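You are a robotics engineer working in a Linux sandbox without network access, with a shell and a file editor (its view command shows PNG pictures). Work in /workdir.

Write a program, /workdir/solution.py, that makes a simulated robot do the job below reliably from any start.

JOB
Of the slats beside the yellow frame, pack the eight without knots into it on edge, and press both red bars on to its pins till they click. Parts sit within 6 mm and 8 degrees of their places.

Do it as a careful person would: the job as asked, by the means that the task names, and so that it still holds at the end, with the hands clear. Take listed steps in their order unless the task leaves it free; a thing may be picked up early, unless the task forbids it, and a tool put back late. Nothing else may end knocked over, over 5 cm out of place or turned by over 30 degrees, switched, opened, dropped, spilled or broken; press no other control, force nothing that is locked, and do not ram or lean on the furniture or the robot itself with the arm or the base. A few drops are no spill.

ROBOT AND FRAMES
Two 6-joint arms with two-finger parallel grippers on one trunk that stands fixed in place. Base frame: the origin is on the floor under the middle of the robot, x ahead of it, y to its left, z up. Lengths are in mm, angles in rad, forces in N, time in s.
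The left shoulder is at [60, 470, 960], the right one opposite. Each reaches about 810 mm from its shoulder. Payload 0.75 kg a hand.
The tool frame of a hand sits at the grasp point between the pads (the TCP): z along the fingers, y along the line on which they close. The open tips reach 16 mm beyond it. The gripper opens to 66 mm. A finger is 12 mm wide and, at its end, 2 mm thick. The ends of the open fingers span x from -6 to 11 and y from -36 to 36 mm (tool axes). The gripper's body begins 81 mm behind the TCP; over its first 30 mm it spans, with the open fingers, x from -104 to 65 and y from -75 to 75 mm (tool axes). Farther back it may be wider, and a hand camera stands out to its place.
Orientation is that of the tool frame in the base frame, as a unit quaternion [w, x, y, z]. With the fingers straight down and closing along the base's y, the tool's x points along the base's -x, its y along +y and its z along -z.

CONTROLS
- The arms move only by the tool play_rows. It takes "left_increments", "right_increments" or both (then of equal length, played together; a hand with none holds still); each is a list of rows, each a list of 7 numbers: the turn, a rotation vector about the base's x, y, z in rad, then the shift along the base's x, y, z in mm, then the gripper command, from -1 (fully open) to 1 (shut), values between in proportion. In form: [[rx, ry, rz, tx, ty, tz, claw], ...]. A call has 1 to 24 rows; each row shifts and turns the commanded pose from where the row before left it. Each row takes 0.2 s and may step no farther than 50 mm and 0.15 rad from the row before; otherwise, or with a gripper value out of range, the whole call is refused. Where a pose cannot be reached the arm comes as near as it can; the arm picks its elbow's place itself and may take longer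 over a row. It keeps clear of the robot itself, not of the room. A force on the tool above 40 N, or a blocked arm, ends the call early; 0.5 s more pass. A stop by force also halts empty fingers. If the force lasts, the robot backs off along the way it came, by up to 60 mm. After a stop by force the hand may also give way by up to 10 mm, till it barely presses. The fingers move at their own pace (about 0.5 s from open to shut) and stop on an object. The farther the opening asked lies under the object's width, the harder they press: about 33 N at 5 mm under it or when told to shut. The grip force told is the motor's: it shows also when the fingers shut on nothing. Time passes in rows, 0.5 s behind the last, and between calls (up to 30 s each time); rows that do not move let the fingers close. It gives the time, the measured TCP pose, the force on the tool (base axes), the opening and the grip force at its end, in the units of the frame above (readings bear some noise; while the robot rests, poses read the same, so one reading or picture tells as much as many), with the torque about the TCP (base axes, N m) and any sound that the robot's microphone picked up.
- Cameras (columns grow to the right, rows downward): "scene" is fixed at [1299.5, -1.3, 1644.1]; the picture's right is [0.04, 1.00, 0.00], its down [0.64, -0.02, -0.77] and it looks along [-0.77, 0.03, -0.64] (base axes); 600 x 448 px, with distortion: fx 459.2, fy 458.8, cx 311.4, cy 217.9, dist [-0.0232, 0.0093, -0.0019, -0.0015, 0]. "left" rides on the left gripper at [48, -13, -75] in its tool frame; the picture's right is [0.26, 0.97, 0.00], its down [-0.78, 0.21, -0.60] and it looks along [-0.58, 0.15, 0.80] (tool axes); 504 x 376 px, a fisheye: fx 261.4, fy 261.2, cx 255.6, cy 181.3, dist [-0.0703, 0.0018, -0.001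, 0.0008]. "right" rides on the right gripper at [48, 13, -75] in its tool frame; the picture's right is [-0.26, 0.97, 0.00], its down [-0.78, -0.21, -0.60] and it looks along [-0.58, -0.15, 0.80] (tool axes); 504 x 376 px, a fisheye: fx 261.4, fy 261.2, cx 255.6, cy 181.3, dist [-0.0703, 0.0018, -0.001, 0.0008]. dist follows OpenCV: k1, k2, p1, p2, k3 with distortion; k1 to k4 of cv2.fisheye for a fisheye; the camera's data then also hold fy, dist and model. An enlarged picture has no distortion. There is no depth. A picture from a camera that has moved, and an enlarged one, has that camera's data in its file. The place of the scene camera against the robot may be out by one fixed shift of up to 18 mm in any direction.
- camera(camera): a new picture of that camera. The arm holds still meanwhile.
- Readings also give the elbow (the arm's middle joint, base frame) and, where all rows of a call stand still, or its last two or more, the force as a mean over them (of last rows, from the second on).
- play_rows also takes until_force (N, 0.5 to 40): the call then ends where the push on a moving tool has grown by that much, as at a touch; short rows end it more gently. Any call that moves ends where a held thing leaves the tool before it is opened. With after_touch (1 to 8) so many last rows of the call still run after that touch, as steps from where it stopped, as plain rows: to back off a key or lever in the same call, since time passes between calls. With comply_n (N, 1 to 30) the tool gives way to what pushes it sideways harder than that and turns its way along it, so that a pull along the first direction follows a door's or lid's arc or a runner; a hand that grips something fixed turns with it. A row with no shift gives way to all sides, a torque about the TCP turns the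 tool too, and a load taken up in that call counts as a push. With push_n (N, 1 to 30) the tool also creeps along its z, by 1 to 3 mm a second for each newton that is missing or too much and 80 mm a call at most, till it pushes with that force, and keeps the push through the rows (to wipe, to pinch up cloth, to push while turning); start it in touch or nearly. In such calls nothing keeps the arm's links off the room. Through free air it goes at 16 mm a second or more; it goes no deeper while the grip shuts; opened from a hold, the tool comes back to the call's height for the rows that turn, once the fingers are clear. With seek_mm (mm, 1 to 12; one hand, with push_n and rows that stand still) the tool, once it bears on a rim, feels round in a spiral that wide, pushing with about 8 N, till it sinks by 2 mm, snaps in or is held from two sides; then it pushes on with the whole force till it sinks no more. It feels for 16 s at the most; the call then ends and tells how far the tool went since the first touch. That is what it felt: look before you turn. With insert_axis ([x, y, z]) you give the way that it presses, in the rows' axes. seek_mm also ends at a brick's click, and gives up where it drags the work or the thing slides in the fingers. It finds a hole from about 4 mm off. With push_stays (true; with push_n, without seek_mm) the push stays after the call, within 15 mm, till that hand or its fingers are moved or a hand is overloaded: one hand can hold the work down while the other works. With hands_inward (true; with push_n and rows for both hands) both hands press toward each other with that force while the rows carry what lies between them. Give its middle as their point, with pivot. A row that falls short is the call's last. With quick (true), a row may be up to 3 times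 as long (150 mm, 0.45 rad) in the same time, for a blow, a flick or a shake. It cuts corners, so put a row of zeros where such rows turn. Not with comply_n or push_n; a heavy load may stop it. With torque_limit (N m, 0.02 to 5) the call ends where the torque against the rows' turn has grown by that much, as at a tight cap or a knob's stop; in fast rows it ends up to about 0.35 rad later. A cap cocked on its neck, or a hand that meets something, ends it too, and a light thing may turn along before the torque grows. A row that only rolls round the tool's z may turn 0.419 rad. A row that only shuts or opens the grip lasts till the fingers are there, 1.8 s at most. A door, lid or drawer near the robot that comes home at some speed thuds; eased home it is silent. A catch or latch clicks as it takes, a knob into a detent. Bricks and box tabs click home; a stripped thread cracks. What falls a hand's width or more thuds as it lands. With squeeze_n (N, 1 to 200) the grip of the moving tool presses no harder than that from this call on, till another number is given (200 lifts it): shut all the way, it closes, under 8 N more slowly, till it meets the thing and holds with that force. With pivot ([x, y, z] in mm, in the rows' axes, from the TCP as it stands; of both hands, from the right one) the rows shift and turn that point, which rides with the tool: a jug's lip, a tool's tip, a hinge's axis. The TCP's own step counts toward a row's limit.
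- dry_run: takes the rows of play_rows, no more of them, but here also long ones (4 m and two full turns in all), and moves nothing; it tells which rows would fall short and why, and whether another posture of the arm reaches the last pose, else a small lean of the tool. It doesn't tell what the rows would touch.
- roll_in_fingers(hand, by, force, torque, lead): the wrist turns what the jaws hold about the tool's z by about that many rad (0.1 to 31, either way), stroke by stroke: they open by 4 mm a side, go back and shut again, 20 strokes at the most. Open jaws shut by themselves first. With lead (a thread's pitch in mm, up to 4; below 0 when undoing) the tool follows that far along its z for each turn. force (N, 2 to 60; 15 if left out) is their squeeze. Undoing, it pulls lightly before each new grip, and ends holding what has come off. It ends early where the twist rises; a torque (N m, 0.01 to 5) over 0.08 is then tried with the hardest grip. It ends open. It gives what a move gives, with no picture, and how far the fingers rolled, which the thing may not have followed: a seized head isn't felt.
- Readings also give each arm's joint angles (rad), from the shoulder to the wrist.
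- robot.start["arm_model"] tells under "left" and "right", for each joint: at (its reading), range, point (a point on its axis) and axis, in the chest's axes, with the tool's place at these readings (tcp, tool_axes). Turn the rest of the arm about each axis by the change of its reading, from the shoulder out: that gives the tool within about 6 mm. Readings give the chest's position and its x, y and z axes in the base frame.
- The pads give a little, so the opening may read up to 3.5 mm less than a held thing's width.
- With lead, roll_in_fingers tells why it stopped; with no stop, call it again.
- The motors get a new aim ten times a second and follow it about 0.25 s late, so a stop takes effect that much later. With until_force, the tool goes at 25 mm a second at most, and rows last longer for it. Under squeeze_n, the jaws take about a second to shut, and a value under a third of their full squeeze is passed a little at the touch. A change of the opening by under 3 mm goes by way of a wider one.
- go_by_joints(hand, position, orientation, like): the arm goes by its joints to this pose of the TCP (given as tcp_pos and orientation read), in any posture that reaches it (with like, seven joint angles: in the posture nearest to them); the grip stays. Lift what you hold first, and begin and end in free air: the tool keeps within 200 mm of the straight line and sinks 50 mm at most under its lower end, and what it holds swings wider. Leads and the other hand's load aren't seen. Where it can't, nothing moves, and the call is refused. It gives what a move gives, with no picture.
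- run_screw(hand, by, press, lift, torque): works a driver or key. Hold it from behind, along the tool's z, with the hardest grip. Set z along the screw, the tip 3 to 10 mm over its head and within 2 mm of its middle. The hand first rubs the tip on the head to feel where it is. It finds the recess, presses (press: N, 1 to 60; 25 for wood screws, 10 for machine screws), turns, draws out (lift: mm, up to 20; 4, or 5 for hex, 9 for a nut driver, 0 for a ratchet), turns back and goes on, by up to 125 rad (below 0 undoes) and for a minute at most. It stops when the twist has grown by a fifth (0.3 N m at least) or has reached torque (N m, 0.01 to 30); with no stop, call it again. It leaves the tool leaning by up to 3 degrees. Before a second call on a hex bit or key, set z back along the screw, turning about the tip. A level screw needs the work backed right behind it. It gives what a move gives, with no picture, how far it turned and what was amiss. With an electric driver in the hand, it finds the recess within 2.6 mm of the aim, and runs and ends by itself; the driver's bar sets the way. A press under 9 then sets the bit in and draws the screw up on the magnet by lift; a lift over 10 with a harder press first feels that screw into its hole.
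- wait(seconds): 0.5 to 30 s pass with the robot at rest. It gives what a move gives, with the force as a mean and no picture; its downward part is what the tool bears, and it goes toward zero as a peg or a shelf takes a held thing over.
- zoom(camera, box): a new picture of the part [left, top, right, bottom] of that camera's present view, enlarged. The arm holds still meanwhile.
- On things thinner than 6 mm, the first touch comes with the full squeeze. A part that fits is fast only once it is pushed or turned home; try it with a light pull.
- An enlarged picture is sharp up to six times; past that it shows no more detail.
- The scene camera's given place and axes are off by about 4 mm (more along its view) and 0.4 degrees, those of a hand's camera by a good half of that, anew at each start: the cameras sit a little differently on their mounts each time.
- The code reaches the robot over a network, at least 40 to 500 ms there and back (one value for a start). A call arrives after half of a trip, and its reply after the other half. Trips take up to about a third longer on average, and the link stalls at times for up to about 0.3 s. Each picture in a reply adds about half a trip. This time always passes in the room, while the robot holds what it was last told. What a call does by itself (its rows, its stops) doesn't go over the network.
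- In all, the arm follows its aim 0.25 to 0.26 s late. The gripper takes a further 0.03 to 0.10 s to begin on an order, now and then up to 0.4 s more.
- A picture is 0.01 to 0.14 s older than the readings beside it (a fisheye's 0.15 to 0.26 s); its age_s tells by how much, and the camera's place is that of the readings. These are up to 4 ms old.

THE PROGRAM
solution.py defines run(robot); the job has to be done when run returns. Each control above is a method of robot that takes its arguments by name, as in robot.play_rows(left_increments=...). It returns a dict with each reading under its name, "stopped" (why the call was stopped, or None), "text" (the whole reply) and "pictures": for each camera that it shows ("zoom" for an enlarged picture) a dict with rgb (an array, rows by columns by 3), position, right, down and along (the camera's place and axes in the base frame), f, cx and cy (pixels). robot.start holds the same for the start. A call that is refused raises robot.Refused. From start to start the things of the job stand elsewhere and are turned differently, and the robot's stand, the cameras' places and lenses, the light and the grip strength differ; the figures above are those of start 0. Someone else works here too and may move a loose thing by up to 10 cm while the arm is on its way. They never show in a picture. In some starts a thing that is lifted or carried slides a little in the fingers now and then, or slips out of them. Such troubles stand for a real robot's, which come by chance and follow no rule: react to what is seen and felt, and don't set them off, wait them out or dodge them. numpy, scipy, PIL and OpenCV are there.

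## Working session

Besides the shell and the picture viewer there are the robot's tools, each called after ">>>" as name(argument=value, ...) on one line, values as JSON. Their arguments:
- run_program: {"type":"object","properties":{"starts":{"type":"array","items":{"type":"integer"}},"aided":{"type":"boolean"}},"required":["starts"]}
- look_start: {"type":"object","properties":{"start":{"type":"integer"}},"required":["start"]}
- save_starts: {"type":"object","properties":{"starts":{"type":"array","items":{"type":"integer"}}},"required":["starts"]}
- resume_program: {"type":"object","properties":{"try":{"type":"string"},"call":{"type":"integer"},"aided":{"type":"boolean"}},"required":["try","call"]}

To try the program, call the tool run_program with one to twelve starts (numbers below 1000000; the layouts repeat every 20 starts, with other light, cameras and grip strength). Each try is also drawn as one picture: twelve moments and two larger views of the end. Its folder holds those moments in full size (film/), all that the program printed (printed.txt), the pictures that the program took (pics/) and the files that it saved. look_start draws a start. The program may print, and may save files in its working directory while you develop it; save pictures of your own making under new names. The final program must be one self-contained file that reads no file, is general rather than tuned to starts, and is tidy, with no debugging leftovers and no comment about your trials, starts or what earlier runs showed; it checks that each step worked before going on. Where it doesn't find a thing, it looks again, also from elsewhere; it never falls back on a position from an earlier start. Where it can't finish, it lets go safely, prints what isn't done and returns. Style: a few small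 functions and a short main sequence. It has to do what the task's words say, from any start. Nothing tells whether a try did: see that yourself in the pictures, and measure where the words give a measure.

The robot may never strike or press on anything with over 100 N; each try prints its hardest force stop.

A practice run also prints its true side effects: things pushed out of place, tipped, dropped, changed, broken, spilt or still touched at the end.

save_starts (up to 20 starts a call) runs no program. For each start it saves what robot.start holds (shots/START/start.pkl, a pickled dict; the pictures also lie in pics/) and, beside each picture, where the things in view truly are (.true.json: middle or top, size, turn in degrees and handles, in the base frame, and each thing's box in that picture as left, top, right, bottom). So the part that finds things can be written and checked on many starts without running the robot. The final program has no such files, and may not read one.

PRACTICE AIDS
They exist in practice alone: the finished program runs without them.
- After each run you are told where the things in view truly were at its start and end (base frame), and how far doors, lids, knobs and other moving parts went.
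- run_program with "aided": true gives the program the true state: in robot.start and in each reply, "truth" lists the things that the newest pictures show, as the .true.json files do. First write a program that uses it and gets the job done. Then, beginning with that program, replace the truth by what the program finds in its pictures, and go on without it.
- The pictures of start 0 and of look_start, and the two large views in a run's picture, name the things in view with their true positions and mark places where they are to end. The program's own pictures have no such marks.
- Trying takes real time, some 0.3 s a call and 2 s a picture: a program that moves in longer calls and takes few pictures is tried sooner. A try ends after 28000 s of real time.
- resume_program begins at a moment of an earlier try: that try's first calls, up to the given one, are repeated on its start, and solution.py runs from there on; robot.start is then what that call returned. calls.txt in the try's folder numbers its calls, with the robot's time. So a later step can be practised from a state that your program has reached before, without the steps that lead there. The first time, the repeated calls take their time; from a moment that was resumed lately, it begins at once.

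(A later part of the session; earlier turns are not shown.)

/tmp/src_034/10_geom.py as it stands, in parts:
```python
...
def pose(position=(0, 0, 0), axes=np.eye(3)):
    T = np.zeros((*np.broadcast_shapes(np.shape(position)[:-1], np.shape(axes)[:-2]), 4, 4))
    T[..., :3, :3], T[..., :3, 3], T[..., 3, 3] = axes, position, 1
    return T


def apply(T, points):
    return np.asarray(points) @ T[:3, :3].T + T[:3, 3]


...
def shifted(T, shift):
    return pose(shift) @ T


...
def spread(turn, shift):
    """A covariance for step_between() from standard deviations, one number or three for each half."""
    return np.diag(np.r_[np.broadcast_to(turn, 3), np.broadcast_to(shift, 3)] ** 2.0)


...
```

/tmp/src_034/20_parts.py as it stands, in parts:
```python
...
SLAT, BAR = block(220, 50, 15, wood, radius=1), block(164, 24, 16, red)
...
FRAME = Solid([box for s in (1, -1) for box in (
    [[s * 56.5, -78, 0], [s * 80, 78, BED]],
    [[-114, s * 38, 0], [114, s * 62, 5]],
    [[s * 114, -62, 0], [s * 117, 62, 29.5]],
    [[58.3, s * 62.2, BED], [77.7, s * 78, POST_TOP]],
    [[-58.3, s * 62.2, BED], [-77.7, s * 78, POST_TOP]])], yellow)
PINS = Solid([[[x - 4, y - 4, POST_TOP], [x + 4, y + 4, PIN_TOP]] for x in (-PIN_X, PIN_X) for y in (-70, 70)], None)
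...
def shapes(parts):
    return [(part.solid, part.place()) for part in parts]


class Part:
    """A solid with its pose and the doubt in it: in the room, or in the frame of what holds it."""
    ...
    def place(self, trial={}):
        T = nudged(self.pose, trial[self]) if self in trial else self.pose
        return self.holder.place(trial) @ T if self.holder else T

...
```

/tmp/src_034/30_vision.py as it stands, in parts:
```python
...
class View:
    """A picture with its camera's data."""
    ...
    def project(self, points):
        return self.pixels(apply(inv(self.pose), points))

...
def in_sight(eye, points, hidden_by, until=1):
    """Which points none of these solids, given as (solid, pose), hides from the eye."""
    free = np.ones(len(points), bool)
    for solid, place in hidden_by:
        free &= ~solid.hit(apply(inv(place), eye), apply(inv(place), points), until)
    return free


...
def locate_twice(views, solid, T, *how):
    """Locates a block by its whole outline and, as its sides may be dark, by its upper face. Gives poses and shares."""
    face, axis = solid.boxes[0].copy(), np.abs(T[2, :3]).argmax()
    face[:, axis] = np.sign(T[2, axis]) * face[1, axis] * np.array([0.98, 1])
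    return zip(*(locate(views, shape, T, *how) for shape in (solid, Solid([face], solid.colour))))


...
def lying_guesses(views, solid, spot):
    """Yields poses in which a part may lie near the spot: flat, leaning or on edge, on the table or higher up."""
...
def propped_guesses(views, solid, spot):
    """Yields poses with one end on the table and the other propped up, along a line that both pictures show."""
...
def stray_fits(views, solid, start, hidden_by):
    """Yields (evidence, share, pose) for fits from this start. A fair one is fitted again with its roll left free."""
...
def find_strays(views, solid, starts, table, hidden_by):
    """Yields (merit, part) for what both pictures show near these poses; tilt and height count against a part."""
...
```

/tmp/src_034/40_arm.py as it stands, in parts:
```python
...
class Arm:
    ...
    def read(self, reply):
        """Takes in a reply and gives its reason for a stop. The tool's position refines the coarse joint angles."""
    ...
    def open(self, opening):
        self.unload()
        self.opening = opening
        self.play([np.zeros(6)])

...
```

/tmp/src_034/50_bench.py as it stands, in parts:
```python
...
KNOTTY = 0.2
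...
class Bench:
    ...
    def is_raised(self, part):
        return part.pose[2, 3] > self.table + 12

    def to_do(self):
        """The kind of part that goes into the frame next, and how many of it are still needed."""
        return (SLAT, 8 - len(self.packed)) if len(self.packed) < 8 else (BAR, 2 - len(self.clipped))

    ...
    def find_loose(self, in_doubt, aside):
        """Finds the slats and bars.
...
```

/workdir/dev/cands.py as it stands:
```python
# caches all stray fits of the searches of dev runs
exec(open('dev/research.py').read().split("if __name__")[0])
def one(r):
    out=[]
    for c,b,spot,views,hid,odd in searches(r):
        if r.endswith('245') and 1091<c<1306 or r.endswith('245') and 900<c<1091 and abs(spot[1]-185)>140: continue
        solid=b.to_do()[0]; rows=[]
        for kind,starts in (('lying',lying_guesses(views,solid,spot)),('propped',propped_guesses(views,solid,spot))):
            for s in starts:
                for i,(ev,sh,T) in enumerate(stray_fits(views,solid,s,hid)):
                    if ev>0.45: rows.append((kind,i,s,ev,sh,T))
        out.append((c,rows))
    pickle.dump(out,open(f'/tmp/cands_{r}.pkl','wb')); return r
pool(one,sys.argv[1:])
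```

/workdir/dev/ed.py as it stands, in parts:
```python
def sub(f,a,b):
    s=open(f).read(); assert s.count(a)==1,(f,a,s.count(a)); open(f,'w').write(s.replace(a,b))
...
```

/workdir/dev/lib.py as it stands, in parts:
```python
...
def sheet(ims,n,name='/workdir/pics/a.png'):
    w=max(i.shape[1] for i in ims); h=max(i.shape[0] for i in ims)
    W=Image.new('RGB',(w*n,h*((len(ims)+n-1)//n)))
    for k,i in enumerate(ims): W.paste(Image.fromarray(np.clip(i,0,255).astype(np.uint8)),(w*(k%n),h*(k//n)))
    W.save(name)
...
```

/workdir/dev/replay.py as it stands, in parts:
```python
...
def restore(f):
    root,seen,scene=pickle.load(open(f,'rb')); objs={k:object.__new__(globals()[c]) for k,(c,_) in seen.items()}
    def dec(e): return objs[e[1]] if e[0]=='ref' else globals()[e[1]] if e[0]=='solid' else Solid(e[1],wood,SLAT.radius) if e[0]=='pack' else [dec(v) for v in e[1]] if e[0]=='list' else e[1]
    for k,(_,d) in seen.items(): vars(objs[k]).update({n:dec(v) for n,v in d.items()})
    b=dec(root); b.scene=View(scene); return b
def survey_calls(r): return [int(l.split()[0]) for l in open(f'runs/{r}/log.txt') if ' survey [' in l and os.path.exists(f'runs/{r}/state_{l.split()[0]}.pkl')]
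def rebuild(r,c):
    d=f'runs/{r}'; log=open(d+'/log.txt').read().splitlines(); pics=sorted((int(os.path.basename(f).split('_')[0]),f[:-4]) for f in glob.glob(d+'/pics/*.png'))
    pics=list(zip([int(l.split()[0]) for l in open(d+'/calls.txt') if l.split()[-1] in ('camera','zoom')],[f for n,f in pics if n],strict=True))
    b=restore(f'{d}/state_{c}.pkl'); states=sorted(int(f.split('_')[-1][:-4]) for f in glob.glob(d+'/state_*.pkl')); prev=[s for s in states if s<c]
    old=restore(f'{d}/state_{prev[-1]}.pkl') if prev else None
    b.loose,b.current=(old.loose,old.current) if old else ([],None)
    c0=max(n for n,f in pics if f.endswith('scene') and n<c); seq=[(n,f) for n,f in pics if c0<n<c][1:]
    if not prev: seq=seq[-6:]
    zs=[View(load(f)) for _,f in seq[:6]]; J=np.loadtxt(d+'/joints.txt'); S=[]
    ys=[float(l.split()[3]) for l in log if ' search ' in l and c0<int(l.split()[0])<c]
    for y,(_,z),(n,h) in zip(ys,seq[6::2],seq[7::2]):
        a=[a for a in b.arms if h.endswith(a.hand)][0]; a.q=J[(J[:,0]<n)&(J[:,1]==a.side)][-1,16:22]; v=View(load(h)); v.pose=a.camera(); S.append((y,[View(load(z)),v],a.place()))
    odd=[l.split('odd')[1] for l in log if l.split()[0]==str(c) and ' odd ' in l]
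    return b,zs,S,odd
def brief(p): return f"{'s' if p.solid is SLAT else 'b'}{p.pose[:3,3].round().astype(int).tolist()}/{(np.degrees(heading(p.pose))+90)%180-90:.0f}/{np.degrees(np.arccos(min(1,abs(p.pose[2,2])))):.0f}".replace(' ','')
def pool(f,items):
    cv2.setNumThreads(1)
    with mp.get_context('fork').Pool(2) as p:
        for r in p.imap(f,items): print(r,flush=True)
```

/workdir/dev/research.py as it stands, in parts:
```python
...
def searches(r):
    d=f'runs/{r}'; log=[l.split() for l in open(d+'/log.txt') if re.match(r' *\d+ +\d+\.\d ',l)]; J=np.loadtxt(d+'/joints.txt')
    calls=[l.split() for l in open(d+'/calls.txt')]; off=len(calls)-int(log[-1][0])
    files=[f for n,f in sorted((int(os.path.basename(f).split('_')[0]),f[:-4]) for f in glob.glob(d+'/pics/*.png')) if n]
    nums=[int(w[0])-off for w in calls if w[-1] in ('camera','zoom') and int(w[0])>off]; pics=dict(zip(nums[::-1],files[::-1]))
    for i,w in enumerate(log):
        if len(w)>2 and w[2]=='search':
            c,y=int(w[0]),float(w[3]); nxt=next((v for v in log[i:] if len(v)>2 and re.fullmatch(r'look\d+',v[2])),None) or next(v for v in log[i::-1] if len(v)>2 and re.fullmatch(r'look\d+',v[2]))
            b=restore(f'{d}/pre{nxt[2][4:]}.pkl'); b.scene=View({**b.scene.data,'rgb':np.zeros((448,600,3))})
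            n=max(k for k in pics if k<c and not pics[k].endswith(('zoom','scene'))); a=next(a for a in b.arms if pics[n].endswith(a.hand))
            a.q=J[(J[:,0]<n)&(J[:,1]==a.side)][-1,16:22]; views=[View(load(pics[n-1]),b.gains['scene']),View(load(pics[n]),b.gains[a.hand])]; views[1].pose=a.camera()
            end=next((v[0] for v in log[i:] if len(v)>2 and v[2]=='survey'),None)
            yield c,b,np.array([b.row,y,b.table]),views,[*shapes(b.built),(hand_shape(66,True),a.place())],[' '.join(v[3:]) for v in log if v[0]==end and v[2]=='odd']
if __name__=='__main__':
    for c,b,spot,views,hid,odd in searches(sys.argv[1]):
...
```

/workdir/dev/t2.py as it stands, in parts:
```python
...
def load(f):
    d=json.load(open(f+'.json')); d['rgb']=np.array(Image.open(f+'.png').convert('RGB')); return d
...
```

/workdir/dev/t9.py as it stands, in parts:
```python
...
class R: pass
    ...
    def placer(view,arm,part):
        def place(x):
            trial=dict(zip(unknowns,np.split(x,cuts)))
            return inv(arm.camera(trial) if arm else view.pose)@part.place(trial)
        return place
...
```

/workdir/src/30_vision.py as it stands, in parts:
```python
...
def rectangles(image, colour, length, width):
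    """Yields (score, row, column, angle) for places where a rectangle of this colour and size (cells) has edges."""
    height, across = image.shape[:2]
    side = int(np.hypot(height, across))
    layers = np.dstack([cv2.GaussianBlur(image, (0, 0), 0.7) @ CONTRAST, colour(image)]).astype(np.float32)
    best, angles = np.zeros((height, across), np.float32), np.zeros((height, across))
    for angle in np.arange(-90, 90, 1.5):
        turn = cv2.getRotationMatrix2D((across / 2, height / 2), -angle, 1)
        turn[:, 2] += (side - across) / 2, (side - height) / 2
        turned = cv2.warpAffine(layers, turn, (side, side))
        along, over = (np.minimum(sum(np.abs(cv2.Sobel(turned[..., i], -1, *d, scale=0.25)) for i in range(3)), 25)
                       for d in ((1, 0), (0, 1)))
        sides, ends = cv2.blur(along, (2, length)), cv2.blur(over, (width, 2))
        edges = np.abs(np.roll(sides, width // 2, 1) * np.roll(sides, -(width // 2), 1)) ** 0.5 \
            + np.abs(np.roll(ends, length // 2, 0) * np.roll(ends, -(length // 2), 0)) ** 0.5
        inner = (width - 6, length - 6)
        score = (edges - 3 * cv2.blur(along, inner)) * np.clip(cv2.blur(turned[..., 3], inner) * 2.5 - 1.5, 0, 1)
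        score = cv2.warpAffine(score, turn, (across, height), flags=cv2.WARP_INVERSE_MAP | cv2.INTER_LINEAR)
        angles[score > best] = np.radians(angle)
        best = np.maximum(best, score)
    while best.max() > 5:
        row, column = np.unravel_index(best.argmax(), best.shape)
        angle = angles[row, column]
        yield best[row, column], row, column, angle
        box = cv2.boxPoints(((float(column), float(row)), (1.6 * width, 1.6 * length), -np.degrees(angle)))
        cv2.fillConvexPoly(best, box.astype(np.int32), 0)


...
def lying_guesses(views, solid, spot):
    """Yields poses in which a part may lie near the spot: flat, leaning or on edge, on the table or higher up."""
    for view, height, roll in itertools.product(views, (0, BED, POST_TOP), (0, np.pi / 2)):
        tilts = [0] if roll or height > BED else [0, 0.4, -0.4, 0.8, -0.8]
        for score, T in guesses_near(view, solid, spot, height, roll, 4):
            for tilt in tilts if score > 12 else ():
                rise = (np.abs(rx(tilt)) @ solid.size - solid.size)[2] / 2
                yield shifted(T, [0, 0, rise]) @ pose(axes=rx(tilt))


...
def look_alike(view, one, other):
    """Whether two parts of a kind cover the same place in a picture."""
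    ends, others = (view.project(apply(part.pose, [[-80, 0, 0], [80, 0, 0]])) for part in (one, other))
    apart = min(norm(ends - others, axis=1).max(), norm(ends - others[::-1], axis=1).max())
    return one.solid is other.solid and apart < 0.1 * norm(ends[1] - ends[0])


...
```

View /workdir/pics/a.png

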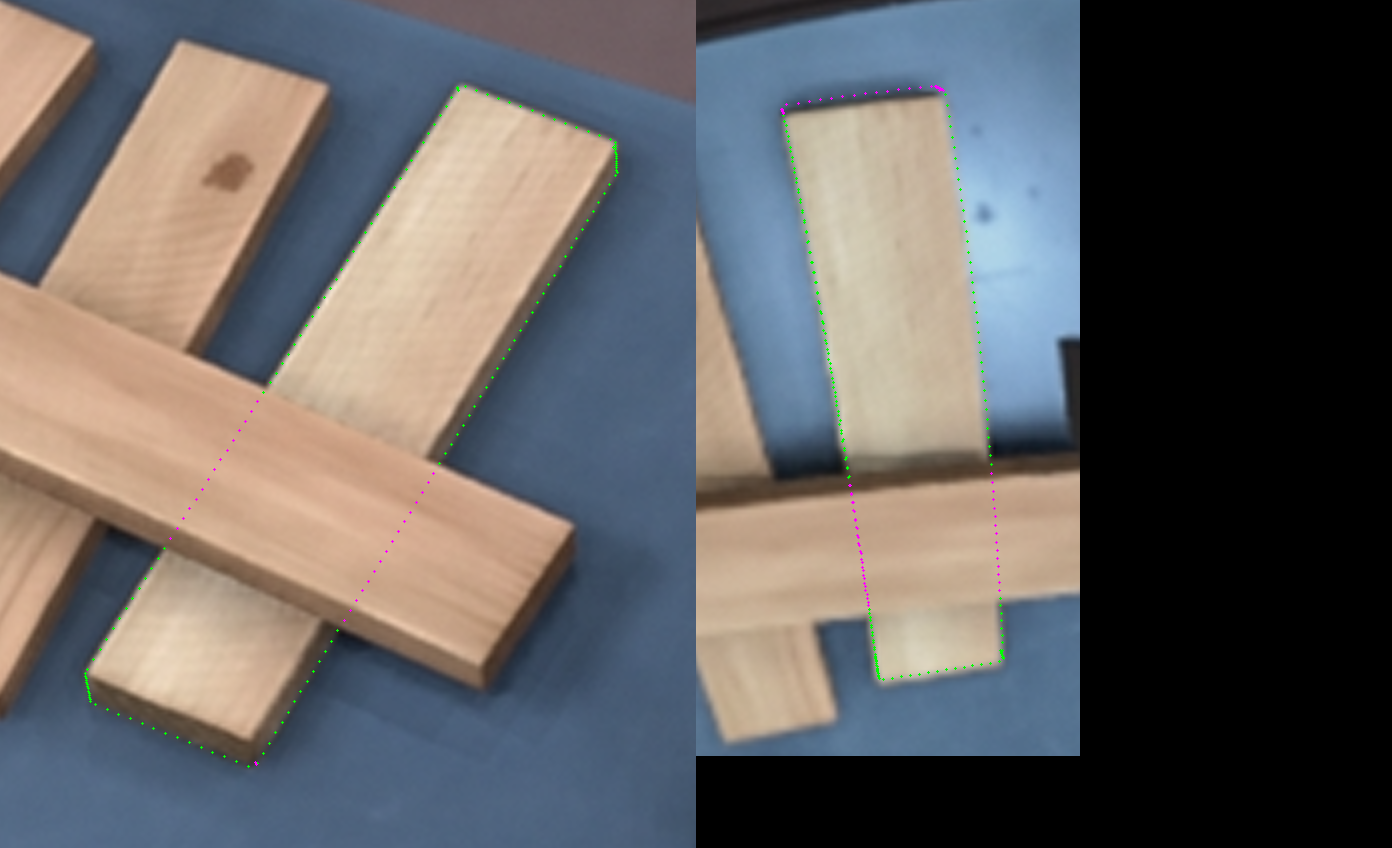

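```bash
cd /workdir; pkill -f cands.py; cat dev/ed.py; python - <<'E'
exec(open('dev/ed.py').read())
sub(V,'''    best, angles = np.zeros((height, across), np.float32), np.zeros((height, across))
    for angle in np.arange(-90, 90, 1.5):
''','''    angles = np.arange(-90, 90, 1.5)
    scores = np.zeros((len(angles), height, across), np.float32)
    for index, angle in enumerate(angles):
''')
sub(V,'''        score = cv2.warpAffine(score, turn, (across, height), flags=cv2.WARP_INVERSE_MAP | cv2.INTER_LINEAR)
        angles[score > best] = np.radians(angle)
        best = np.maximum(best, score)
    while best.max() > 5:
        row, column = np.unravel_index(best.argmax(), best.shape)
        angle = angles[row, column]
        yield best[row, column], row, column, angle
        box = cv2.boxPoints(((float(column), float(row)), (1.6 * width, 1.6 * length), -np.degrees(angle)))
        cv2.fillConvexPoly(best, box.astype(np.int32), 0)
''','''        scores[index] = cv2.warpAffine(score, turn, (across, height), flags=cv2.WARP_INVERSE_MAP | cv2.INTER_LINEAR)
    while scores.max() > 5:
        index, row, column = np.unravel_index(scores.argmax(), scores.shape)
        yield scores[index, row, column], row, column, np.radians(angles[index])
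        box = cv2.boxPoints(((float(column), float(row)), (1.6 * width, 1.6 * length), -angles[index]))
        for near in range(index - 20, index + 21):
            cv2.fillConvexPoly(scores[near % len(angles)], box.astype(np.int32), 0)
''')
sub(V,'''    ends, others = (view.project(apply(part.pose, [[-80, 0, 0], [80, 0, 0]])) for part in (one, other))
    apart = min(norm(ends - others, axis=1).max(), norm(ends - others[::-1], axis=1).max())
    return one.solid is other.solid and apart < 0.1 * norm(ends[1] - ends[0])
''','''    points = apply(one.pose, one.solid.size * [[-0.3, 0, 0], [0.3, 0, 0]])
    return one.solid is other.solid and not in_sight(view.pose[:3, 3], points, shapes([other]), np.inf).any()
''')
sub(V,"height, roll, 4):","height, roll, 5):")
E
cat > dev/resurvey.py <<'E'
# replays whole surveys (find_loose) of dev runs offline: resurvey.py RUN[:CALL] ...
exec(open('dev/research.py').read().split("if __name__")[0])
def logof(r): return [l.split() for l in open(f'runs/{r}/log.txt') if re.match(r' *\d+ +\d+\.\d ',l)]
def surveys(r): return [int(w[0]) for w in logof(r) if len(w)>2 and w[2]=='survey']
def setup(r,c):
    d=f'runs/{r}'; log=logof(r); calls=[l.split() for l in open(d+'/calls.txt')]; off=len(calls)-int(log[-1][0])
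    files=[f for n,f in sorted((int(os.path.basename(f).split('_')[0]),f[:-4]) for f in glob.glob(d+'/pics/*.png')) if n]
    nums=[int(w[0])-off for w in calls if w[-1] in ('camera','zoom') and int(w[0])>off]; pics=sorted(zip(nums[::-1],files[::-1]))
    states=sorted(int(f.split('_')[-1][:-4]) for f in glob.glob(d+'/state_*.pkl')); prev=[s for s in states if s<c]
    b=restore(f'{d}/state_{min(s for s in states if s>=c)}.pkl'); b.scene=View({**b.scene.data,'rgb':np.zeros((448,600,3))})
    looks=[w for w in log if len(w)>2 and re.fullmatch(r'look\d+',w[2]) and int(w[0])<c]
    old=restore(f'{d}/pre{looks[-1][2][4:]}.pkl') if prev and looks else None
    b.loose,b.current=(old.loose,old.current) if old else ([],None)
    c0=max(n for n,f in pics if f.endswith('scene') and n<c); seq=[f for n,f in pics if c0<n<c]
    frame=View(load(seq[0]),b.gains['scene']); seq=seq[1:] if prev or off else seq[-6:]
    zs=[View(load(f),b.gains['scene']) for f in seq[:6]]
    S=[s for s in searches(r) if c0<s[0]<c] if len(seq)>6 else []
    return b,frame,zs,S,[' '.join(v[3:]).replace('.0','').replace(', ',',') for v in log if v[0]==str(c) and v[2]=='odd']
def one(a):
    r,c=a; t0=time.time(); b,frame,zs,S,odd=setup(r,c); it=iter(zs); b.zoom=lambda *a: next(it); todo=list(S)
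    def search(solid,y):
        if not todo: return []
        _,_,spot,views,hid,_=todo.pop(0)
        return find_strays(views,solid,[*lying_guesses(views,solid,spot),*propped_guesses(views,solid,spot)],b.table,hid)
    b.search=search; b.find_loose(bool(S),0)
    n=[int(sum(p.solid is o and (p.knots>KNOTTY)==k for p in b.loose)) for o,k in ((SLAT,0),(SLAT,1),(BAR,0))]
    return f"{r[-3:]}:{c} {time.time()-t0:.0f}s used {len(S)-len(todo)}/{len(S)} packed {len(b.packed)} {n} {'' if n==[8-len(b.packed),2,2-len(b.clipped)] else 'SHORT'} t{b.table:.0f} {[brief(p) for p in b.loose if b.is_raised(p) or abs(p.pose[2,2])<0.998]} {odd}"
if __name__=='__main__':
    pool(one,[(a.split(':')[0],c) for a in sys.argv[1:] for c in ([int(x) for x in a.split(':')[1].split(',')] if ':' in a else surveys(a))])
E
timeout 570 python dev/resurvey.py 034_start254:150,278,343,484,544 034_start253:82,295,365,411,496 034_start241:346,452,580 034_start245:873
```

```text
def sub(f,a,b):
    s=open(f).read(); assert s.count(a)==1,(f,a,s.count(a)); open(f,'w').write(s.replace(a,b))
def cut(f,a,b,new):
    s=open(f).read(); i=s.index(a); j=s.index(b,i) if b else len(s); open(f,'w').write(s[:i]+new+s[j:])
P,V,A,B,N,S='src/20_parts.py src/30_vision.py src/40_arm.py src/50_bench.py src/60_plan.py src/70_steps.py'.split()
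254:150 52s used 1/7 packed 0 [8, 2, 2]  t806 ['s[533,-86,830]/84/0'] ['cle[529,-91,822]/-96/0']
254:278 30s used 1/1 packed 0 [7, 2, 2] SHORT t806 ['s[552,177,833]/-39/9'] ['cle[529,-91,822]/-96/0 cle[548,171,827]/-39/8']
254:343 52s used 1/1 packed 0 [6, 2, 2] SHORT t806 ['s[575,-99,840]/51/18', 's[512,-289,823]/-3/12'] ['cle[531,-90,822]/-95/0 cle[571,-105,832]/-128/18']
254:484 36s used 1/1 packed 1 [4, 2, 2] SHORT t806 ['s[519,501,821]/3/3'] ['cle[531,-90,822]/-95/0 cle[572,-105,832]/-128/18']
254:544 47s used 2/2 packed 1 [4, 2, 2] SHORT t806 ['s[516,168,819]/-88/6'] ['cle[513,-163,822]/-77/0 cle[569,-190,830]/-78/18 cle[513,163,816]/-88/7']
253:82 23s used 1/1 packed 0 [8, 2, 2]  t803 ['s[512,-16,851]/23/88'] ['cle[506,-13,849]/23/88']
253:295 33s used 1/1 packed 1 [7, 2, 2]  t803 ['s[506,67,840]/-63/87'] ['cle[498,72,837]/-63/93']
253:365 50s used 1/6 packed 1 [7, 2, 2]  t803 ['s[518,78,863]/80/88'] ['cle[511,81,861]/-100/92']
253:411 26s used 1/1 packed 1 [5, 3, 2] SHORT t803 ['s[538,-299,820]/24/7'] ['cle[511,81,861]/-100/92 cle[528,-294,817]/24/172']
253:496 23s used 1/1 packed 1 [5, 2, 2] SHORT t803 ['s[514,-307,825]/-1/90'] ['cle[500,-68,823]/174/180 cle[508,58,847]/-98/90 cle[508,-302,825]/179/90']
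241:346 23s used 1/1 packed 3 [5, 2, 2]  t809 ['s[471,108,838]/-7/4'] ['cle[459,85,823]/-178/0 cle[461,101,838]/-7/0']
241:452 75s used 4/4 packed 3 [4, 2, 2] SHORT t809 [] ['cle[467,-28,823]/133/0 cle[436,-641,7]/-175/0']
241:580 35s used 1/1 packed 3 [4, 2, 2] SHORT t808 ['s[401,-274,826]/0/14'] ['cle[467,-28,823]/133/0 cle[436,-641,7]/-175/0']
245:873 67s used 10/10 packed 8 [0, 2, 1] SHORT t804 [] ['kee[552,176,888]/-89/0']
```

```bash
cd /workdir; cat > dev/cands.py <<'E'
# cands.py RUN:CALL y : candidates of a survey near y
exec(open('dev/resurvey.py').read().split("if __name__")[-3]+"if __name__"+open('dev/resurvey.py').read().split("if __name__")[-2])
def show(a):
    r,c,y=a.split(':'); b,frame,zs,S,odd=setup(r,int(c)); solid=b.to_do()[0]; out=[a,str([brief(p) for p in b.loose]),brief(b.current)]
    for _,_,spot,views,hid,_ in S[:1]:
        rows=[(sh,ev,i,s,T) for s in [*lying_guesses(views,solid,spot),*propped_guesses(views,solid,spot)] if abs(s[1,3]-int(y))<30 for i,(ev,sh,T) in enumerate(stray_fits(views,solid,s,hid))]
        for sh,ev,i,s,T in sorted(rows,key=lambda x:-x[0])[:12]: out.append(f'   {i} {brief(Part(solid,s,0))} {brief(Part(solid,T,0))} ev {ev:.2f} sh {sh:.2f}')
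        sheet([v.data['rgb'] for v in views],2,f'pics/c_{c}.png')
    return '\n'.join(out)
pool(show,sys.argv[1:])
E
python dev/cands.py 034_start254:343:-289 034_start254:484:501 034_start245:873:180; python - <<'E'
from PIL import Image
ims=[Image.open(f'/workdir/pics/c_{c}.png') for c in (343,484,873)]
W=Image.new('RGB',(ims[0].width,sum(i.height for i in ims))); o=0
for i in ims: W.paste(i,(0,o)); o+=i.height
W.save('/workdir/pics/a.png')
E
```

```text
034_start254:343:-289
['s[530,555,814]/-2/0', 's[506,-298,814]/-3/0', 's[516,-373,814]/-0/0', 's[522,485,814]/0/0', 's[508,398,813]/0/0', 's[511,-210,814]/-6/0', 's[505,-126,814]/2/0', 's[493,-50,814]/-4/0', 'b[503,-515,814]/-33/0', 'b[464,656,814]/-13/0']
s[-73,0,9]/0/0
   1 s[517,-283,829]/0/0 s[512,-289,823]/-3/12 ev 0.78 sh 0.88
   2 s[517,-283,829]/0/0 s[511,-293,822]/-2/1 ev 0.64 sh 0.77
   0 s[517,-283,829]/0/0 s[513,-291,826]/-2/2 ev 0.78 sh 0.68
   2 s[529,-293,831]/-3/90 s[527,-290,829]/-3/62 ev 0.39 sh 0.52
   0 s[529,-293,831]/-3/90 s[529,-292,831]/-3/80 ev 0.33 sh 0.50
   0 s[517,-283,844]/0/46 s[513,-285,838]/-2/47 ev 0.31 sh 0.44
   0 s[517,-283,838]/0/23 s[518,-285,837]/-1/27 ev 0.42 sh 0.43
   1 s[517,-283,844]/0/46 s[521,-275,835]/-3/44 ev 0.35 sh 0.43
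   0 s[517,-283,838]/0/23 s[520,-284,840]/0/22 ev 0.41 sh 0.42
   1 s[517,-283,838]/0/23 s[519,-286,833]/-2/20 ev 0.42 sh 0.41
   1 s[517,-283,838]/0/23 s[522,-283,840]/-2/3 ev 0.41 sh 0.40
   0 s[539,-285,846]/-2/90 s[540,-284,847]/-3/81 ev 0.19 sh 0.32
034_start254:484:501
['s[523,485,814]/0/0', 's[530,555,814]/-2/0', 's[516,-373,814]/-0/0', 's[511,-210,814]/-6/0', 's[519,483,835]/1/11', 's[508,398,814]/1/0', 's[505,-126,814]/2/0', 'b[503,-515,814]/-33/0', 'b[464,656,814]/-13/0']
s[519,483,835]/1/11
   1 s[533,501,829]/3/0 s[526,501,819]/3/1 ev 0.90 sh 0.98
   1 s[525,503,814]/3/0 s[524,501,815]/3/1 ev 0.96 sh 0.98
   1 s[525,503,814]/3/0 s[524,501,815]/3/1 ev 0.96 sh 0.98
   1 s[515,501,829]/3/0 s[525,501,816]/3/1 ev 0.91 sh 0.97
   1 s[525,503,823]/3/23 s[526,500,819]/3/6 ev 0.88 sh 0.96
   1 s[525,503,823]/3/23 s[526,500,819]/3/6 ev 0.88 sh 0.96
   2 s[525,503,814]/3/0 s[524,502,816]/3/2 ev 0.82 sh 0.95
   2 s[525,503,814]/3/0 s[524,502,816]/3/2 ev 0.82 sh 0.95
   0 s[525,503,814]/3/0 s[524,502,816]/3/2 ev 0.96 sh 0.95
   0 s[525,503,814]/3/0 s[524,502,816]/3/2 ev 0.96 sh 0.95
   1 s[525,503,823]/3/23 s[525,503,821]/3/15 ev 0.86 sh 0.88
   1 s[525,503,823]/3/23 s[525,503,821]/3/15 ev 0.86 sh 0.88
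034_start245:873:180
['s[508,406,812]/-1/0', 's[506,-121,812]/-2/0', 'b[555,-498,812]/57/0', 'b[475,662,813]/-19/0']
b[475,662,813]/-19/0
   2 b[558,188,882]/-88/90 b[554,188,890]/-89/90 ev 0.67 sh 0.80
   2 b[552,190,882]/-88/90 b[554,188,890]/-89/90 ev 0.65 sh 0.78
   0 b[558,188,882]/-88/90 b[554,188,890]/-89/90 ev 0.50 sh 0.72
   0 b[552,190,882]/-88/90 b[553,188,889]/-89/90 ev 0.55 sh 0.72
   1 b[570,186,882]/-88/90 b[568,186,879]/-89/85 ev 0.52 sh 0.60
   1 b[544,196,878]/-88/0 b[543,196,877]/-89/0 ev 0.45 sh 0.46
   0 b[570,186,882]/-88/90 b[568,186,879]/-89/90 ev 0.52 sh 0.44
   0 b[544,196,878]/-88/0 b[543,196,878]/-89/0 ev 0.45 sh 0.44
   0 b[566,188,878]/-88/0 b[568,188,878]/-89/0 ev 0.39 sh 0.43
   1 b[552,190,882]/-88/90 b[552,190,884]/-87/89 ev 0.55 sh 0.38
   1 b[566,188,878]/-88/0 b[567,188,878]/-89/4 ev 0.39 sh 0.36
   1 b[558,188,882]/-88/90 b[558,188,886]/-85/90 ev 0.50 sh 0.28
```

View /workdir/pics/a.png

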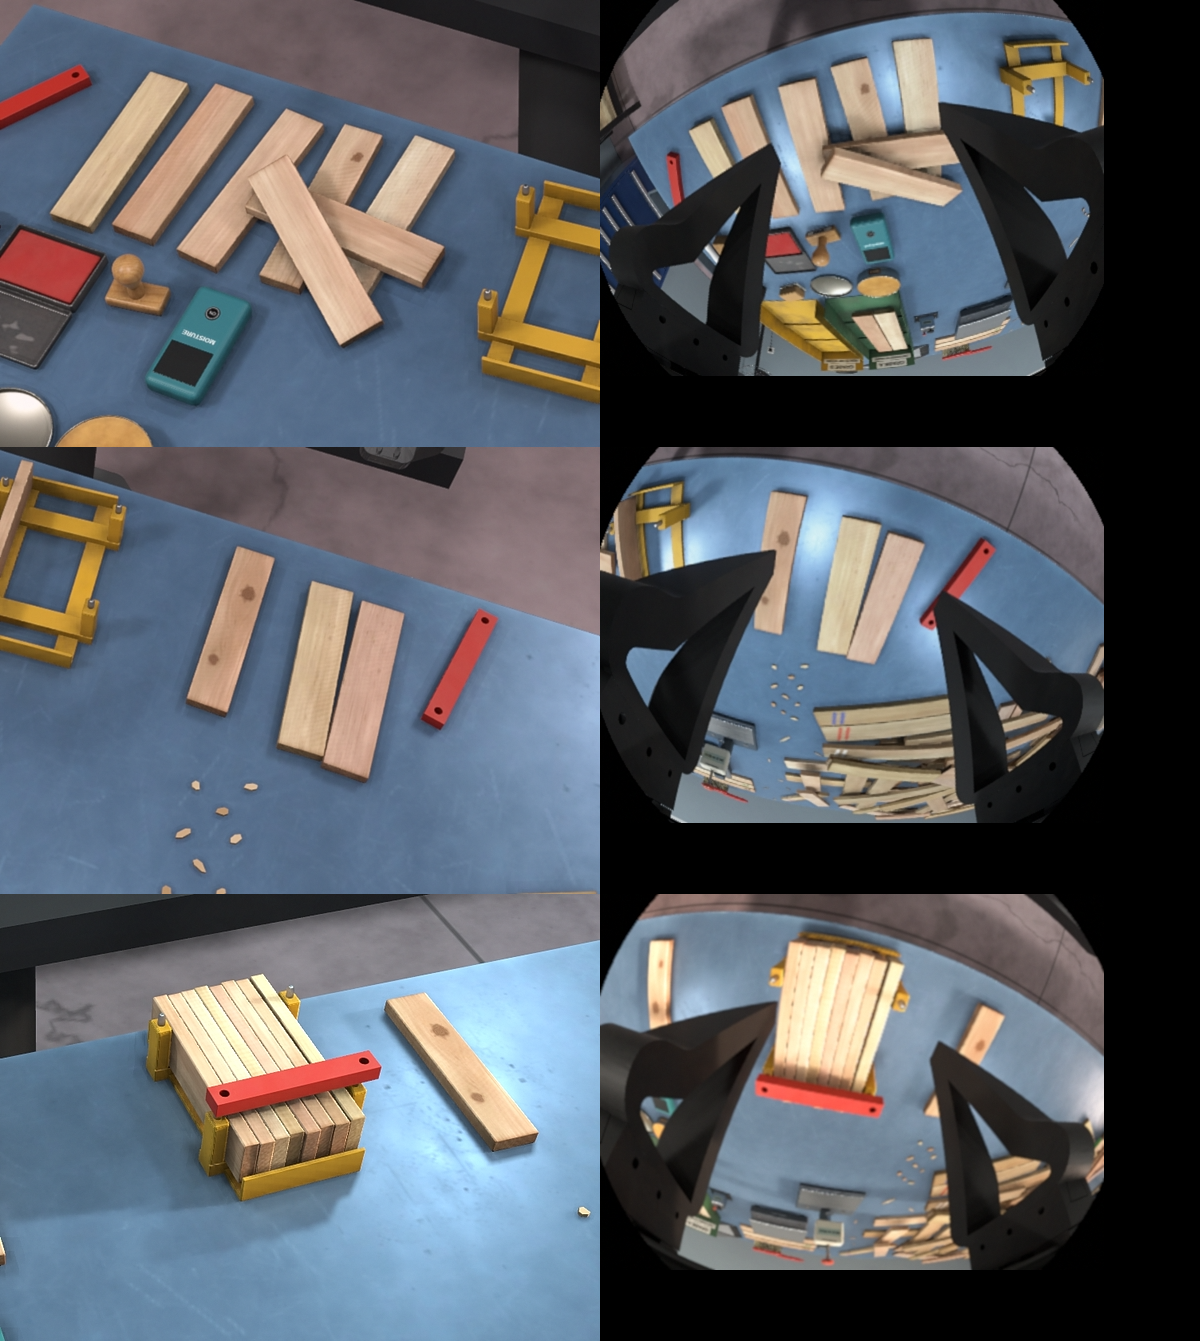

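```bash
cd /workdir; cat > dev/topple.py <<'E'
exec(open('dev/resurvey.py').read().rsplit("if __name__",1)[0])
def searches(r): return []
def one(a):
    r,c=a
    try: b,frame,zs,S,odd=setup(r,c)
    except Exception as e: return f'{r} {c} {e!r}'
    if not b.packed: return ''
    hid=[(FRAME,b.frame.pose),(PINS,b.frame.pose),*shapes(b.clipped)]; out=[]
    for T in b.packed[-1].place(), b.frame.pose@shifted(b.packed[-1].pose,[0,15*b.placer.side,0]):
        out.append(np.round(list(locate_twice([frame],SLAT,T,spread(0.005,1.5),5,hid))[1],2).tolist())
    if r.endswith(('241','253')) and c in (346,391,411,496): Image.fromarray(frame.data['rgb']).save(f'pics/t_{c}.png')
    return f"{r[-3:]}:{c} n{len(b.packed)} {out} {odd}"
pool(one,[(os.path.basename(d),c) for d in sorted(glob.glob('runs/034_*')) for c in surveys(os.path.basename(d))[1:]])
E
python dev/topple.py | grep . | cut -c1-130
```

```text
240:187 n1 [[0.92, 0.95], [0.14, 0.07]] []
240:266 n1 [[0.9, 0.94], [0.48, 0.46]] []
240:603 n6 [[0.71, 1.0], [0.17, 0.17]] []
240:801 n8 [[0.61, 0.98], [0.06, 0.12]] ['kee[543,182,875]/85/0 kee[484,-115,823]/132/0']
240:846 n8 [[0.62, 0.98], [0.06, 0.13]] ['kee[543,182,875]/85/0']
240:890 n8 [[0.62, 0.99], [0.07, 0.13]] ['kee[543,182,875]/85/0']
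241:346 n3 [[0.11, 0.1], [0.34, 0.13]] ['cle[459,85,823]/-178/0 cle[461,101,838]/-7/0']
241:391 n3 [[0.29, 0.28], [0.12, 0.15]] ['cle[467,-28,823]/133/0 cle[482,-111,873]/-32/0']
241:452 n3 [[0.46, 0.45], [0.14, 0.16]] ['cle[467,-28,823]/133/0 cle[436,-641,7]/-175/0']
241:495 n3 [[0.44, 0.45], [0.13, 0.15]] ['cle[467,-28,823]/133/0 cle[436,-641,7]/-175/0']
241:542 n3 [[0.47, 0.44], [0.09, 0.15]] ['cle[467,-28,823]/133/0 cle[436,-641,7]/-175/0']
241:580 n3 [[0.43, 0.45], [0.08, 0.16]] ['cle[467,-28,823]/133/0 cle[436,-641,7]/-175/0']
243:325 n2 [[0.92, 0.94], [0.48, 0.53]] ['cle[507,-50,819]/46/7']
243:402 n3 [[0.99, 0.96], [0.5, 0.64]] []
243:439 n3 [[0.99, 0.96], [0.5, 0.64]] []
243:482 n3 [[0.99, 0.96], [0.5, 0.63]] []
243:583 n4 [[0.99, 0.94], [0.51, 0.59]] []
243:624 n4 [[0.99, 0.93], [0.51, 0.61]] []
243:743 n5 [[0.82, 0.98], [0.5, 0.55]] []
243:1003 n8 [[0.96, 0.98], [0.43, 0.51]] ['kee[553,120,875]/-94/0']
244:172 n1 [[0.96, 0.98], [0.06, 0.04]] []
244:212 n1 [[0.97, 0.98], [0.07, 0.04]] ['cle[413,-125,822]/-159/180']
244:332 n2 [[0.75, 0.93], [0.1, 0.04]] ['cle[414,-136,894]/-160/170']
244:370 n2 [[0.75, 0.93], [0.06, 0.05]] ['cle[363,-93,816]/-177/158']
244:404 n2 [[0.75, 0.93], [0.05, 0.04]] []
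244:446 n2 [[0.75, 0.92], [0.05, 0.04]] ['cle[407,-151,822]/37/0']
244:488 n2 [[0.75, 0.93], [0.05, 0.04]] ['cle[383,-121,822]/48/0']
244:558 n3 [[0.69, 0.99], [0.09, 0.02]] []
244:979 n8 [[0.7, 0.99], [0.35, 0.04]] ['kee[427,74,875]/89/0']
245:207 n1 [[0.9, 0.97], [0.14, 0.19]] ['cle[470,8,819]/-127/6']
245:265 n1 [[0.9, 0.97], [0.5, 0.54]] []
245:313 n2 [[0.72, 0.88], [0.16, 0.06]] []
245:651 n6 [[0.66, 0.99], [0.34, 0.09]] []
245:873 n8 [[0.61, 0.74], [0.27, 0.09]] ['kee[552,176,888]/-89/0']
245:969 n8 [[0.61, 0.75], [0.27, 0.12]] ['kee[552,176,888]/-89/0']
245:1091 n8 [[0.7, 0.85], [0.29, 0.13]] ['kee[552,172,875]/-88/0 kee[554,171,891]/92/0']
245:1158 n8 [[0.69, 0.86], [0.29, 0.13]] ['kee[552,172,875]/-88/0 kee[554,171,891]/92/0']
245:1232 n8 [[0.71, 0.86], [0.29, 0.13]] ['kee[552,172,875]/-88/0 kee[554,171,891]/92/0']
245:1305 n8 [[0.7, 0.86], [0.28, 0.13]] ['kee[552,172,875]/-88/0 kee[554,171,891]/92/0']
245:1330 n8 [[0.71, 0.86], [0.29, 0.13]] ['kee[552,172,875]/-88/0 kee[554,171,891]/92/0']
247:371 n3 [[0.78, 0.98], [0.36, 0.23]] []
247:480 n4 [[0.85, 0.95], [0.36, 0.23]] ['cle[525,-44,817]/-110/5']
247:524 n4 [[0.88, 0.94], [0.35, 0.21]] ['cle[525,-45,817]/-111/5']
247:600 n5 [[0.71, 1.0], [0.37, 0.18]] []
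247:864 n8 [[0.6, 0.94], [0.05, 0.09]] ['kee[546,176,875]/-88/0 kee[506,-133,823]/69/0']
250:377 n3 [[0.96, 0.75], [0.34, 0.76]] []
250:491 n4 [[0.98, 0.79], [0.51, 0.87]] ['cle[576,36,846]/-84/21']
250:573 n4 [[0.81, 0.98], [0.59, 0.39]] ['cle[539,187,847]/-175/90']
250:634 n5 [[0.97, 0.87], [0.34, 0.8]] []
250:672 n5 [[0.95, 0.85], [0.37, 0.81]] []
250:940 n8 [[0.87, 0.93], [0.53, 0.34]] ['kee[614,172,875]/-85/0']
250:988 n8 [[0.86, 0.93], [0.52, 0.36]] ['kee[614,172,875]/-85/0 kee[534,-87,819]/-149/168']
250:1033 n8 [[0.86, 0.92], [0.49, 0.38]] ['kee[614,172,875]/-85/0']
250:1088 n8 [[0.88, 0.92], [0.53, 0.37]] ['kee[614,172,875]/-85/0']
251:286 n2 [[0.88, 0.89], [0.43, 0.49]] []
251:427 n3 [[0.87, 0.91], [0.38, 0.51]] []
251:471 n3 [[0.88, 0.91], [0.37, 0.51]] []
251:619 n4 [[0.93, 0.96], [0.41, 0.46]] []
251:791 n6 [[0.92, 0.69], [0.27, 0.45]] []
251:958 n8 [[0.99, 0.96], [0.11, 0.12]] []
253:196 n1 [[0.99, 1.0], [0.46, 0.51]] []
253:224 n1 [[0.99, 1.0], [0.46, 0.53]] []
253:295 n1 [[0.99, 1.0], [0.48, 0.51]] ['cle[498,72,837]/-63/93']
253:365 n1 [[0.98, 0.98], [0.47, 0.53]] ['cle[511,81,861]/-100/92']
253:411 n1 [[0.97, 0.97], [0.48, 0.52]] ['cle[511,81,861]/-100/92 cle[528,-294,817]/24/172']
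253:496 n1 [[0.16, 0.08], [0.07, 0.06]] ['cle[500,-68,823]/174/180 cle[508,58,847]/-98/90 cle[508,-302,825]/179/90']
253:547 n1 [[0.15, 0.08], [0.07, 0.08]] ['cle[500,-68,823]/174/180 cle[508,58,847]/-98/90 cle[511,-356,825]/180/90']
254:445 n1 [[0.97, 1.0], [0.4, 0.45]] ['cle[531,-90,822]/-95/0 cle[572,-105,832]/-128/18']
254:484 n1 [[0.97, 1.0], [0.4, 0.45]] ['cle[531,-90,822]/-95/0 cle[572,-105,832]/-128/18']
254:544 n1 [[0.99, 1.0], [0.48, 0.53]] ['cle[513,-163,822]/-77/0 cle[569,-190,830]/-78/18 cle[513,163,816]/-88/7']
254:594 n1 [[0.99, 1.0], [0.47, 0.53]] ['cle[513,-163,822]/-77/0 cle[569,-190,830]/-78/18 cle[513,232,810]/-90/2']
254:620 n1 [[0.99, 1.0], [0.47, 0.52]] ['cle[513,-163,822]/-77/0 cle[569,-190,830]/-78/18 cle[513,232,810]/-90/2']
254:646 n1 [[0.99, 1.0], [0.47, 0.53]] ['cle[513,-163,822]/-77/0 cle[569,-190,830]/-78/18 cle[513,232,810]/-90/2']
256:179 n1 [[0.98, 0.99], [0.59, 0.87]] []
256:353 n3 [[0.99, 0.98], [0.54, 0.89]] []
256:541 n5 [[1.0, 0.97], [0.51, 0.65]] []
256:608 n5 [[0.99, 0.97], [0.51, 0.64]] []
256:648 n5 [[1.0, 0.98], [0.5, 0.65]] []
256:850 n7 [[0.99, 0.98], [0.65, 0.76]] ['cle[488,-93,891]/-2/90']
256:899 n8 [[0.98, 0.78], [0.42, 0.45]] []
259:200 n1 [[1.0, 1.0], [0.31, 0.1]] []
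259:248 n1 [[0.99, 1.0], [0.31, 0.09]] ['cle[522,-42,822]/-70/0']
259:340 n2 [[0.9, 0.98], [0.36, 0.1]] []
259:449 n3 [[0.86, 0.96], [0.3, 0.1]] []
259:490 n3 [[0.87, 0.96], [0.3, 0.11]] []
259:519 n3 [[0.87, 0.96], [0.29, 0.1]] []
259:910 n8 [[0.56, 1.0], [0.14, 0.13]] []
```

```bash
cd /workdir; awk '$1>=346 && $1<=366' runs/034_start241/log.txt | cut -c1-220; awk '$1>=411 && $1<=467' runs/034_start253/log.txt | cut -c1-220; cat dev/seq.py
```

```text
 346  721.4    odd cle[459.0, 85.0, 823.0]/-178.0/0 cle[461.0, 101.0, 838.0]/-7.0/0
 346  721.4 survey [5, 2, 2] [461.9  83.  809.3] 1.1
 346  721.4 next slat [470.5 107.6 837.8] -7 4 
 346  721.4 == pack 3
 346  721.4 == pick 3 left
 350  749.2 look046 pick try0/3 l 135/147 195/254 ends 74/108 cam [ -3.2  -4.7  -0.2  -5.9   9.4 -15.5] slat[ 3.7  4.2  0.5 -5.7  0.7  5.3]
 351  752.5   move l [-0.4  0.1  0.1  0.6 -2.3 -1.5] F [-4.9  7.4  0.9] w 58.9
 353  752.5 look047 pick try0/3 l 106/108 210/255 ends 84/105 cam [-0.1  0.1  0.   0.6  0.7 -0.1] slat[ 0.1 -0.1 -0.  -0.1 -0.   0.3]
 355  756.5   settle l 2 [ 0.   0.2  0.  -0.9 -0.5 -1.9]
 356  758.4   move l [ 0.   0.2  0.2  0.4 -0.1 -0.8] F [ 1.  -1.   3.3] w 58.9
 358  758.4 look048 pick try0/3 l 80/96 208/256 ends 74/106 cam [-0.1  0.1 -0.  -0.1 -0.1 -0.1] slat[ 0.  -0.1 -0.   0.1 -0.   0.2]
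 359  761.0   shut l 49.9 30.0 [ 0.   0.  -0.  -0.1  0.1 -1.1]
 360  763.0   move l [-0.4  0.2 -0.  -0.2 -2.2 -2.9] F [ 1.3 -0.2 -6.2] w 49.6
 360  763.0 == hand_over 3 left right
 361  767.7 DROP slat 19 20 [ 476.  -125.3  914.7] ['hand_over', 'stand']
 363  770.6 TROUBLE hand_over a part slipped out of the left hand
 364  770.6    odd cle[467.0, -28.0, 823.0]/133.0/0 cle[482.0, -111.0, 873.0]/-32.0/0
 365  772.3   open l 20.2 [-0.1  0.2 -0.  -0.4 -0.8  0.6]
 411  904.2    odd cle[511.0, 81.0, 861.0]/-100.0/92 cle[528.0, -294.0, 817.0]/24.0/172
 411  904.2 survey [5, 2, 2] [502.8 -92.3 803.2] -6.0
 411  904.2 next slat [ 533.9 -298.1  816.8] 25 7 
 411  904.2 == pack 1
 411  904.2 == pick 1 right
 415  936.1 look038 pick r 101/102 180/184 ends 85/89 cam [-0.6  0.2  0.   0.1 -0.8 -1.6] slat[ 0.5  0.  -0.1  1.6 -0.   1.3]
 416  938.4   move r [-0.3 -0.  -0.2  0.4 -0.1 -0.5] F [0.7 0.6 3.1] w 58.7
 418  938.4 look039 pick r 72/77 175/179 ends 75/83 cam [-0.1 -0.  -0.1 -0.1  0.3  0.3] slat[ 0.1  0.   0.   0.2 -0.   0.1]
 423  944.1   settle r 5 [-0.1 -0.2  0.1  0.3  0.3  1.6]
 424  945.8   move r [ 0.1 -0.4 -0.1  2.3  0.3  1.6] F [ 0.1 -0.6  8.5] w 58.7
 426  945.8 look040 pick r 67/73 148/152 ends 52/60 cam [-0.   0.   0.1 -0.3  0.   0. ] slat[ 0.  -0.  -0.   0.1  0.   0.1]
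 427  947.8   shut r 49.0 30.1 [ 0.   0.  -0.1  0.2 -0.8 -0.4]
 428  949.5   move r [ 0.1 -0.3  0.2  0.8  0.8  0.6] F [ 0.8 -0.7 -6.6] w 49.0
 428  949.5 == hand_over 1 right left
 436  970.0 look041 hand_over l 147/160 55/59 164/165 ends 134/138 cam [ 0.1  0.3 -0.9  0.8  3.6  4.7] slat[ 0.  -0.3 -0.6 -1.  -0.1  1. ]
 437  972.9   settle l 1 [-0.2  0.3  0.2 -0.2  0.2 -0.4]
 439  972.9 look042 hand_over l 76/92 152/154 ends 66/78 cam [ 0.  -0.  -0.1  0.1  0.5  0.2] slat[-0.   0.   0.   0.1  0.   0.1]
 443  977.7   settle l 4 [-0.3 -0.2 -0.   0.5 -1.5  1.4]
 444  978.8   shut l 49.2 30.7 [ 0.   0.1 -0.   0.  -0.2 -0.3]
 445  980.6   open r 65.5 [ 0.3  0.3 -0.4  0.7  0.5 -1.3]
 446  983.4   move r [ 0.1  0.2  0.3 -0.4  0.6 -1.4] F [10.9 10.1 -0.4] w 65.5
 448  991.3 == hand_over 1 left right
 454 1005.9 look043 hand_over r 112/122 51/62 144/152 ends 77/81 cam [ 0.2 -0.  -0.5  3.6 -0.3  0.1] slat[-0.3  0.1  0.2 -1.8  0.2 -0.4]
 455 1008.6   settle r 1 [-0.3  0.3 -0.1 -1.9 -0.3 -1.9]
 457 1008.6 look044 hand_over r 115/120 123/132 ends 60/61 cam [-0.  -0.   0.   0.7  0.9  0.5] slat[-0.1 -0.  -0.  -0.2 -0.  -0.3]
 458 1010.5   settle r 1 [-0.2  0.2  0.1 -0.2 -0.6 -1.4]
 459 1011.7   shut r 14.2 29.9 [ 0.1  0.  -0.1  0.2  0.2  0.3]
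 460 1012.6   open l 65.1 [-0.  -0.2 -0.  -0.4  0.9  1.7]
 461 1015.4   move l [ 0.1 -0.1  0.  -0.6  0.8 -1.8] F [ 4.3 -5.2 -2.6] w 65.1
 466 1028.5 look045 stand try0/4 r 95/102 134/136 142/174 298/436 1/36 8/52 ends 58/59 70/71 0/12 cam [ 0.   0.8  0.4  0.3  0.3 -0.7] slat[0. 0. 0. 0. 0. 0.] frame[0. 0. 0. 0. 0. 0.] pack[0. 0. 0. 0. 0. 0.]
 466 1028.5      in frame [ -1.2  25.8 112.3] [-0.1  0.4  0. ]
 466 1028.5      truth [ -1.9  28.  113. ]-1/90 [ 2.9 20.4 23. ]0/180
 466 1028.5 TROUBLE pack a part is not where it was expected ('r', array([501.7, -66.3, 937.5]))
 467 1028.5    odd cle[500.0, -68.0, 823.0]/174.0/180 cle[508.0, 58.0, 847.0]/-98.0/90 cle[496.0, -60.0, 912.0]/173.0/90
# replays all looks of a dev run in order with the present code, carrying the arms' estimates along
exec(open('dev/replay.py').read())
import sys
np.set_printoptions(precision=1,suppress=True,linewidth=200)
_fit=fit
def fit(*a,**k):
    r=_fit(*a,**k); FITS.append(r); return r
def replay(r,lo=0,hi=999):
    global FITS
    d=f'runs/{r}'; log=[l.split() for l in open(d+'/log.txt')]
    pics=sorted((int(os.path.basename(f).split('_')[0]),f[:-4]) for f in glob.glob(d+'/pics/*.png'))
    pics=dict(zip([int(l.split()[0]) for l in open(d+'/calls.txt') if l.split()[-1] in ('camera','zoom')],[f for n,f in pics if n]))
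    carry={}; out=[]; last=None
    for w in log:
        if len(w)<4 or not re.fullmatch(r'look\d+',w[2]): continue
        n,c=int(w[2][4:]),int(w[0])
        if not lo<=n<=hi: continue
        b=restore(f'{d}/pre{n:03d}.pkl'); b.scene=View({**b.scene.data,'rgb':np.zeros((448,600,3))})
        hands=[pics[k] for k in (c-2,c-1) if k in pics and pics[k].endswith(('left','right')) and (k==c-1 or w[3]=='hand_over')]
        arms=[next(a for a in b.arms if h.endswith(a.hand)) for h in hands]
        for a in b.arms:
            if a.hand in carry: a.errors,a.doubt=carry[a.hand]
        b.picture=lambda cam:View(load(next(h for h in hands if h.endswith(cam))),b.gains[cam]); b.zoom=lambda p:View(load(pics[c]),b.gains['scene'])
        k=last[1]+1 if last and last[0]==w[3] and c-last[2]<16 else 0; last=(w[3],k,c)
        reach={'calibrate':[50,25,25][k%3],'pick':[16,8,6][k%3],'hand_over':[16,8][k%2],'let_go':10,'close_up':10,'draw_frame_near':[16,25][k%2]}.get(w[3],16 if k==0 else 6)
        p=b.looked[0]; T0=inv(p.place())@arms[0].camera(); P0=p.pose; FITS=[]
        try: b.look(arms,b.looked,reach); ok='ok'
        except Trouble: ok='TROUBLE'
        s=step_between(T0,inv(p.place())@arms[0].camera()); q=step_between(P0,p.pose)
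        for a in b.arms: carry[a.hand]=a.errors,a.doubt
        out.append(f"{r} {n:3d} {w[3]:10s} {arms[0].hand[0]} {ok} fits{len(FITS)} "+' '.join(f'{f[1].sum()}/{len(f[1])}' for f in FITS[0][2][:len(arms)+1])+f" cam{np.r_[np.degrees(s[:3]),s[3:]]} part{np.r_[np.degrees(q[:3]),q[3:]]} mount{np.r_[np.degrees(arms[0].errors[12:15]),arms[0].errors[15:]]}")
    return '\n'.join(out)
if __name__=='__main__': pool(replay,sys.argv[1:])
```

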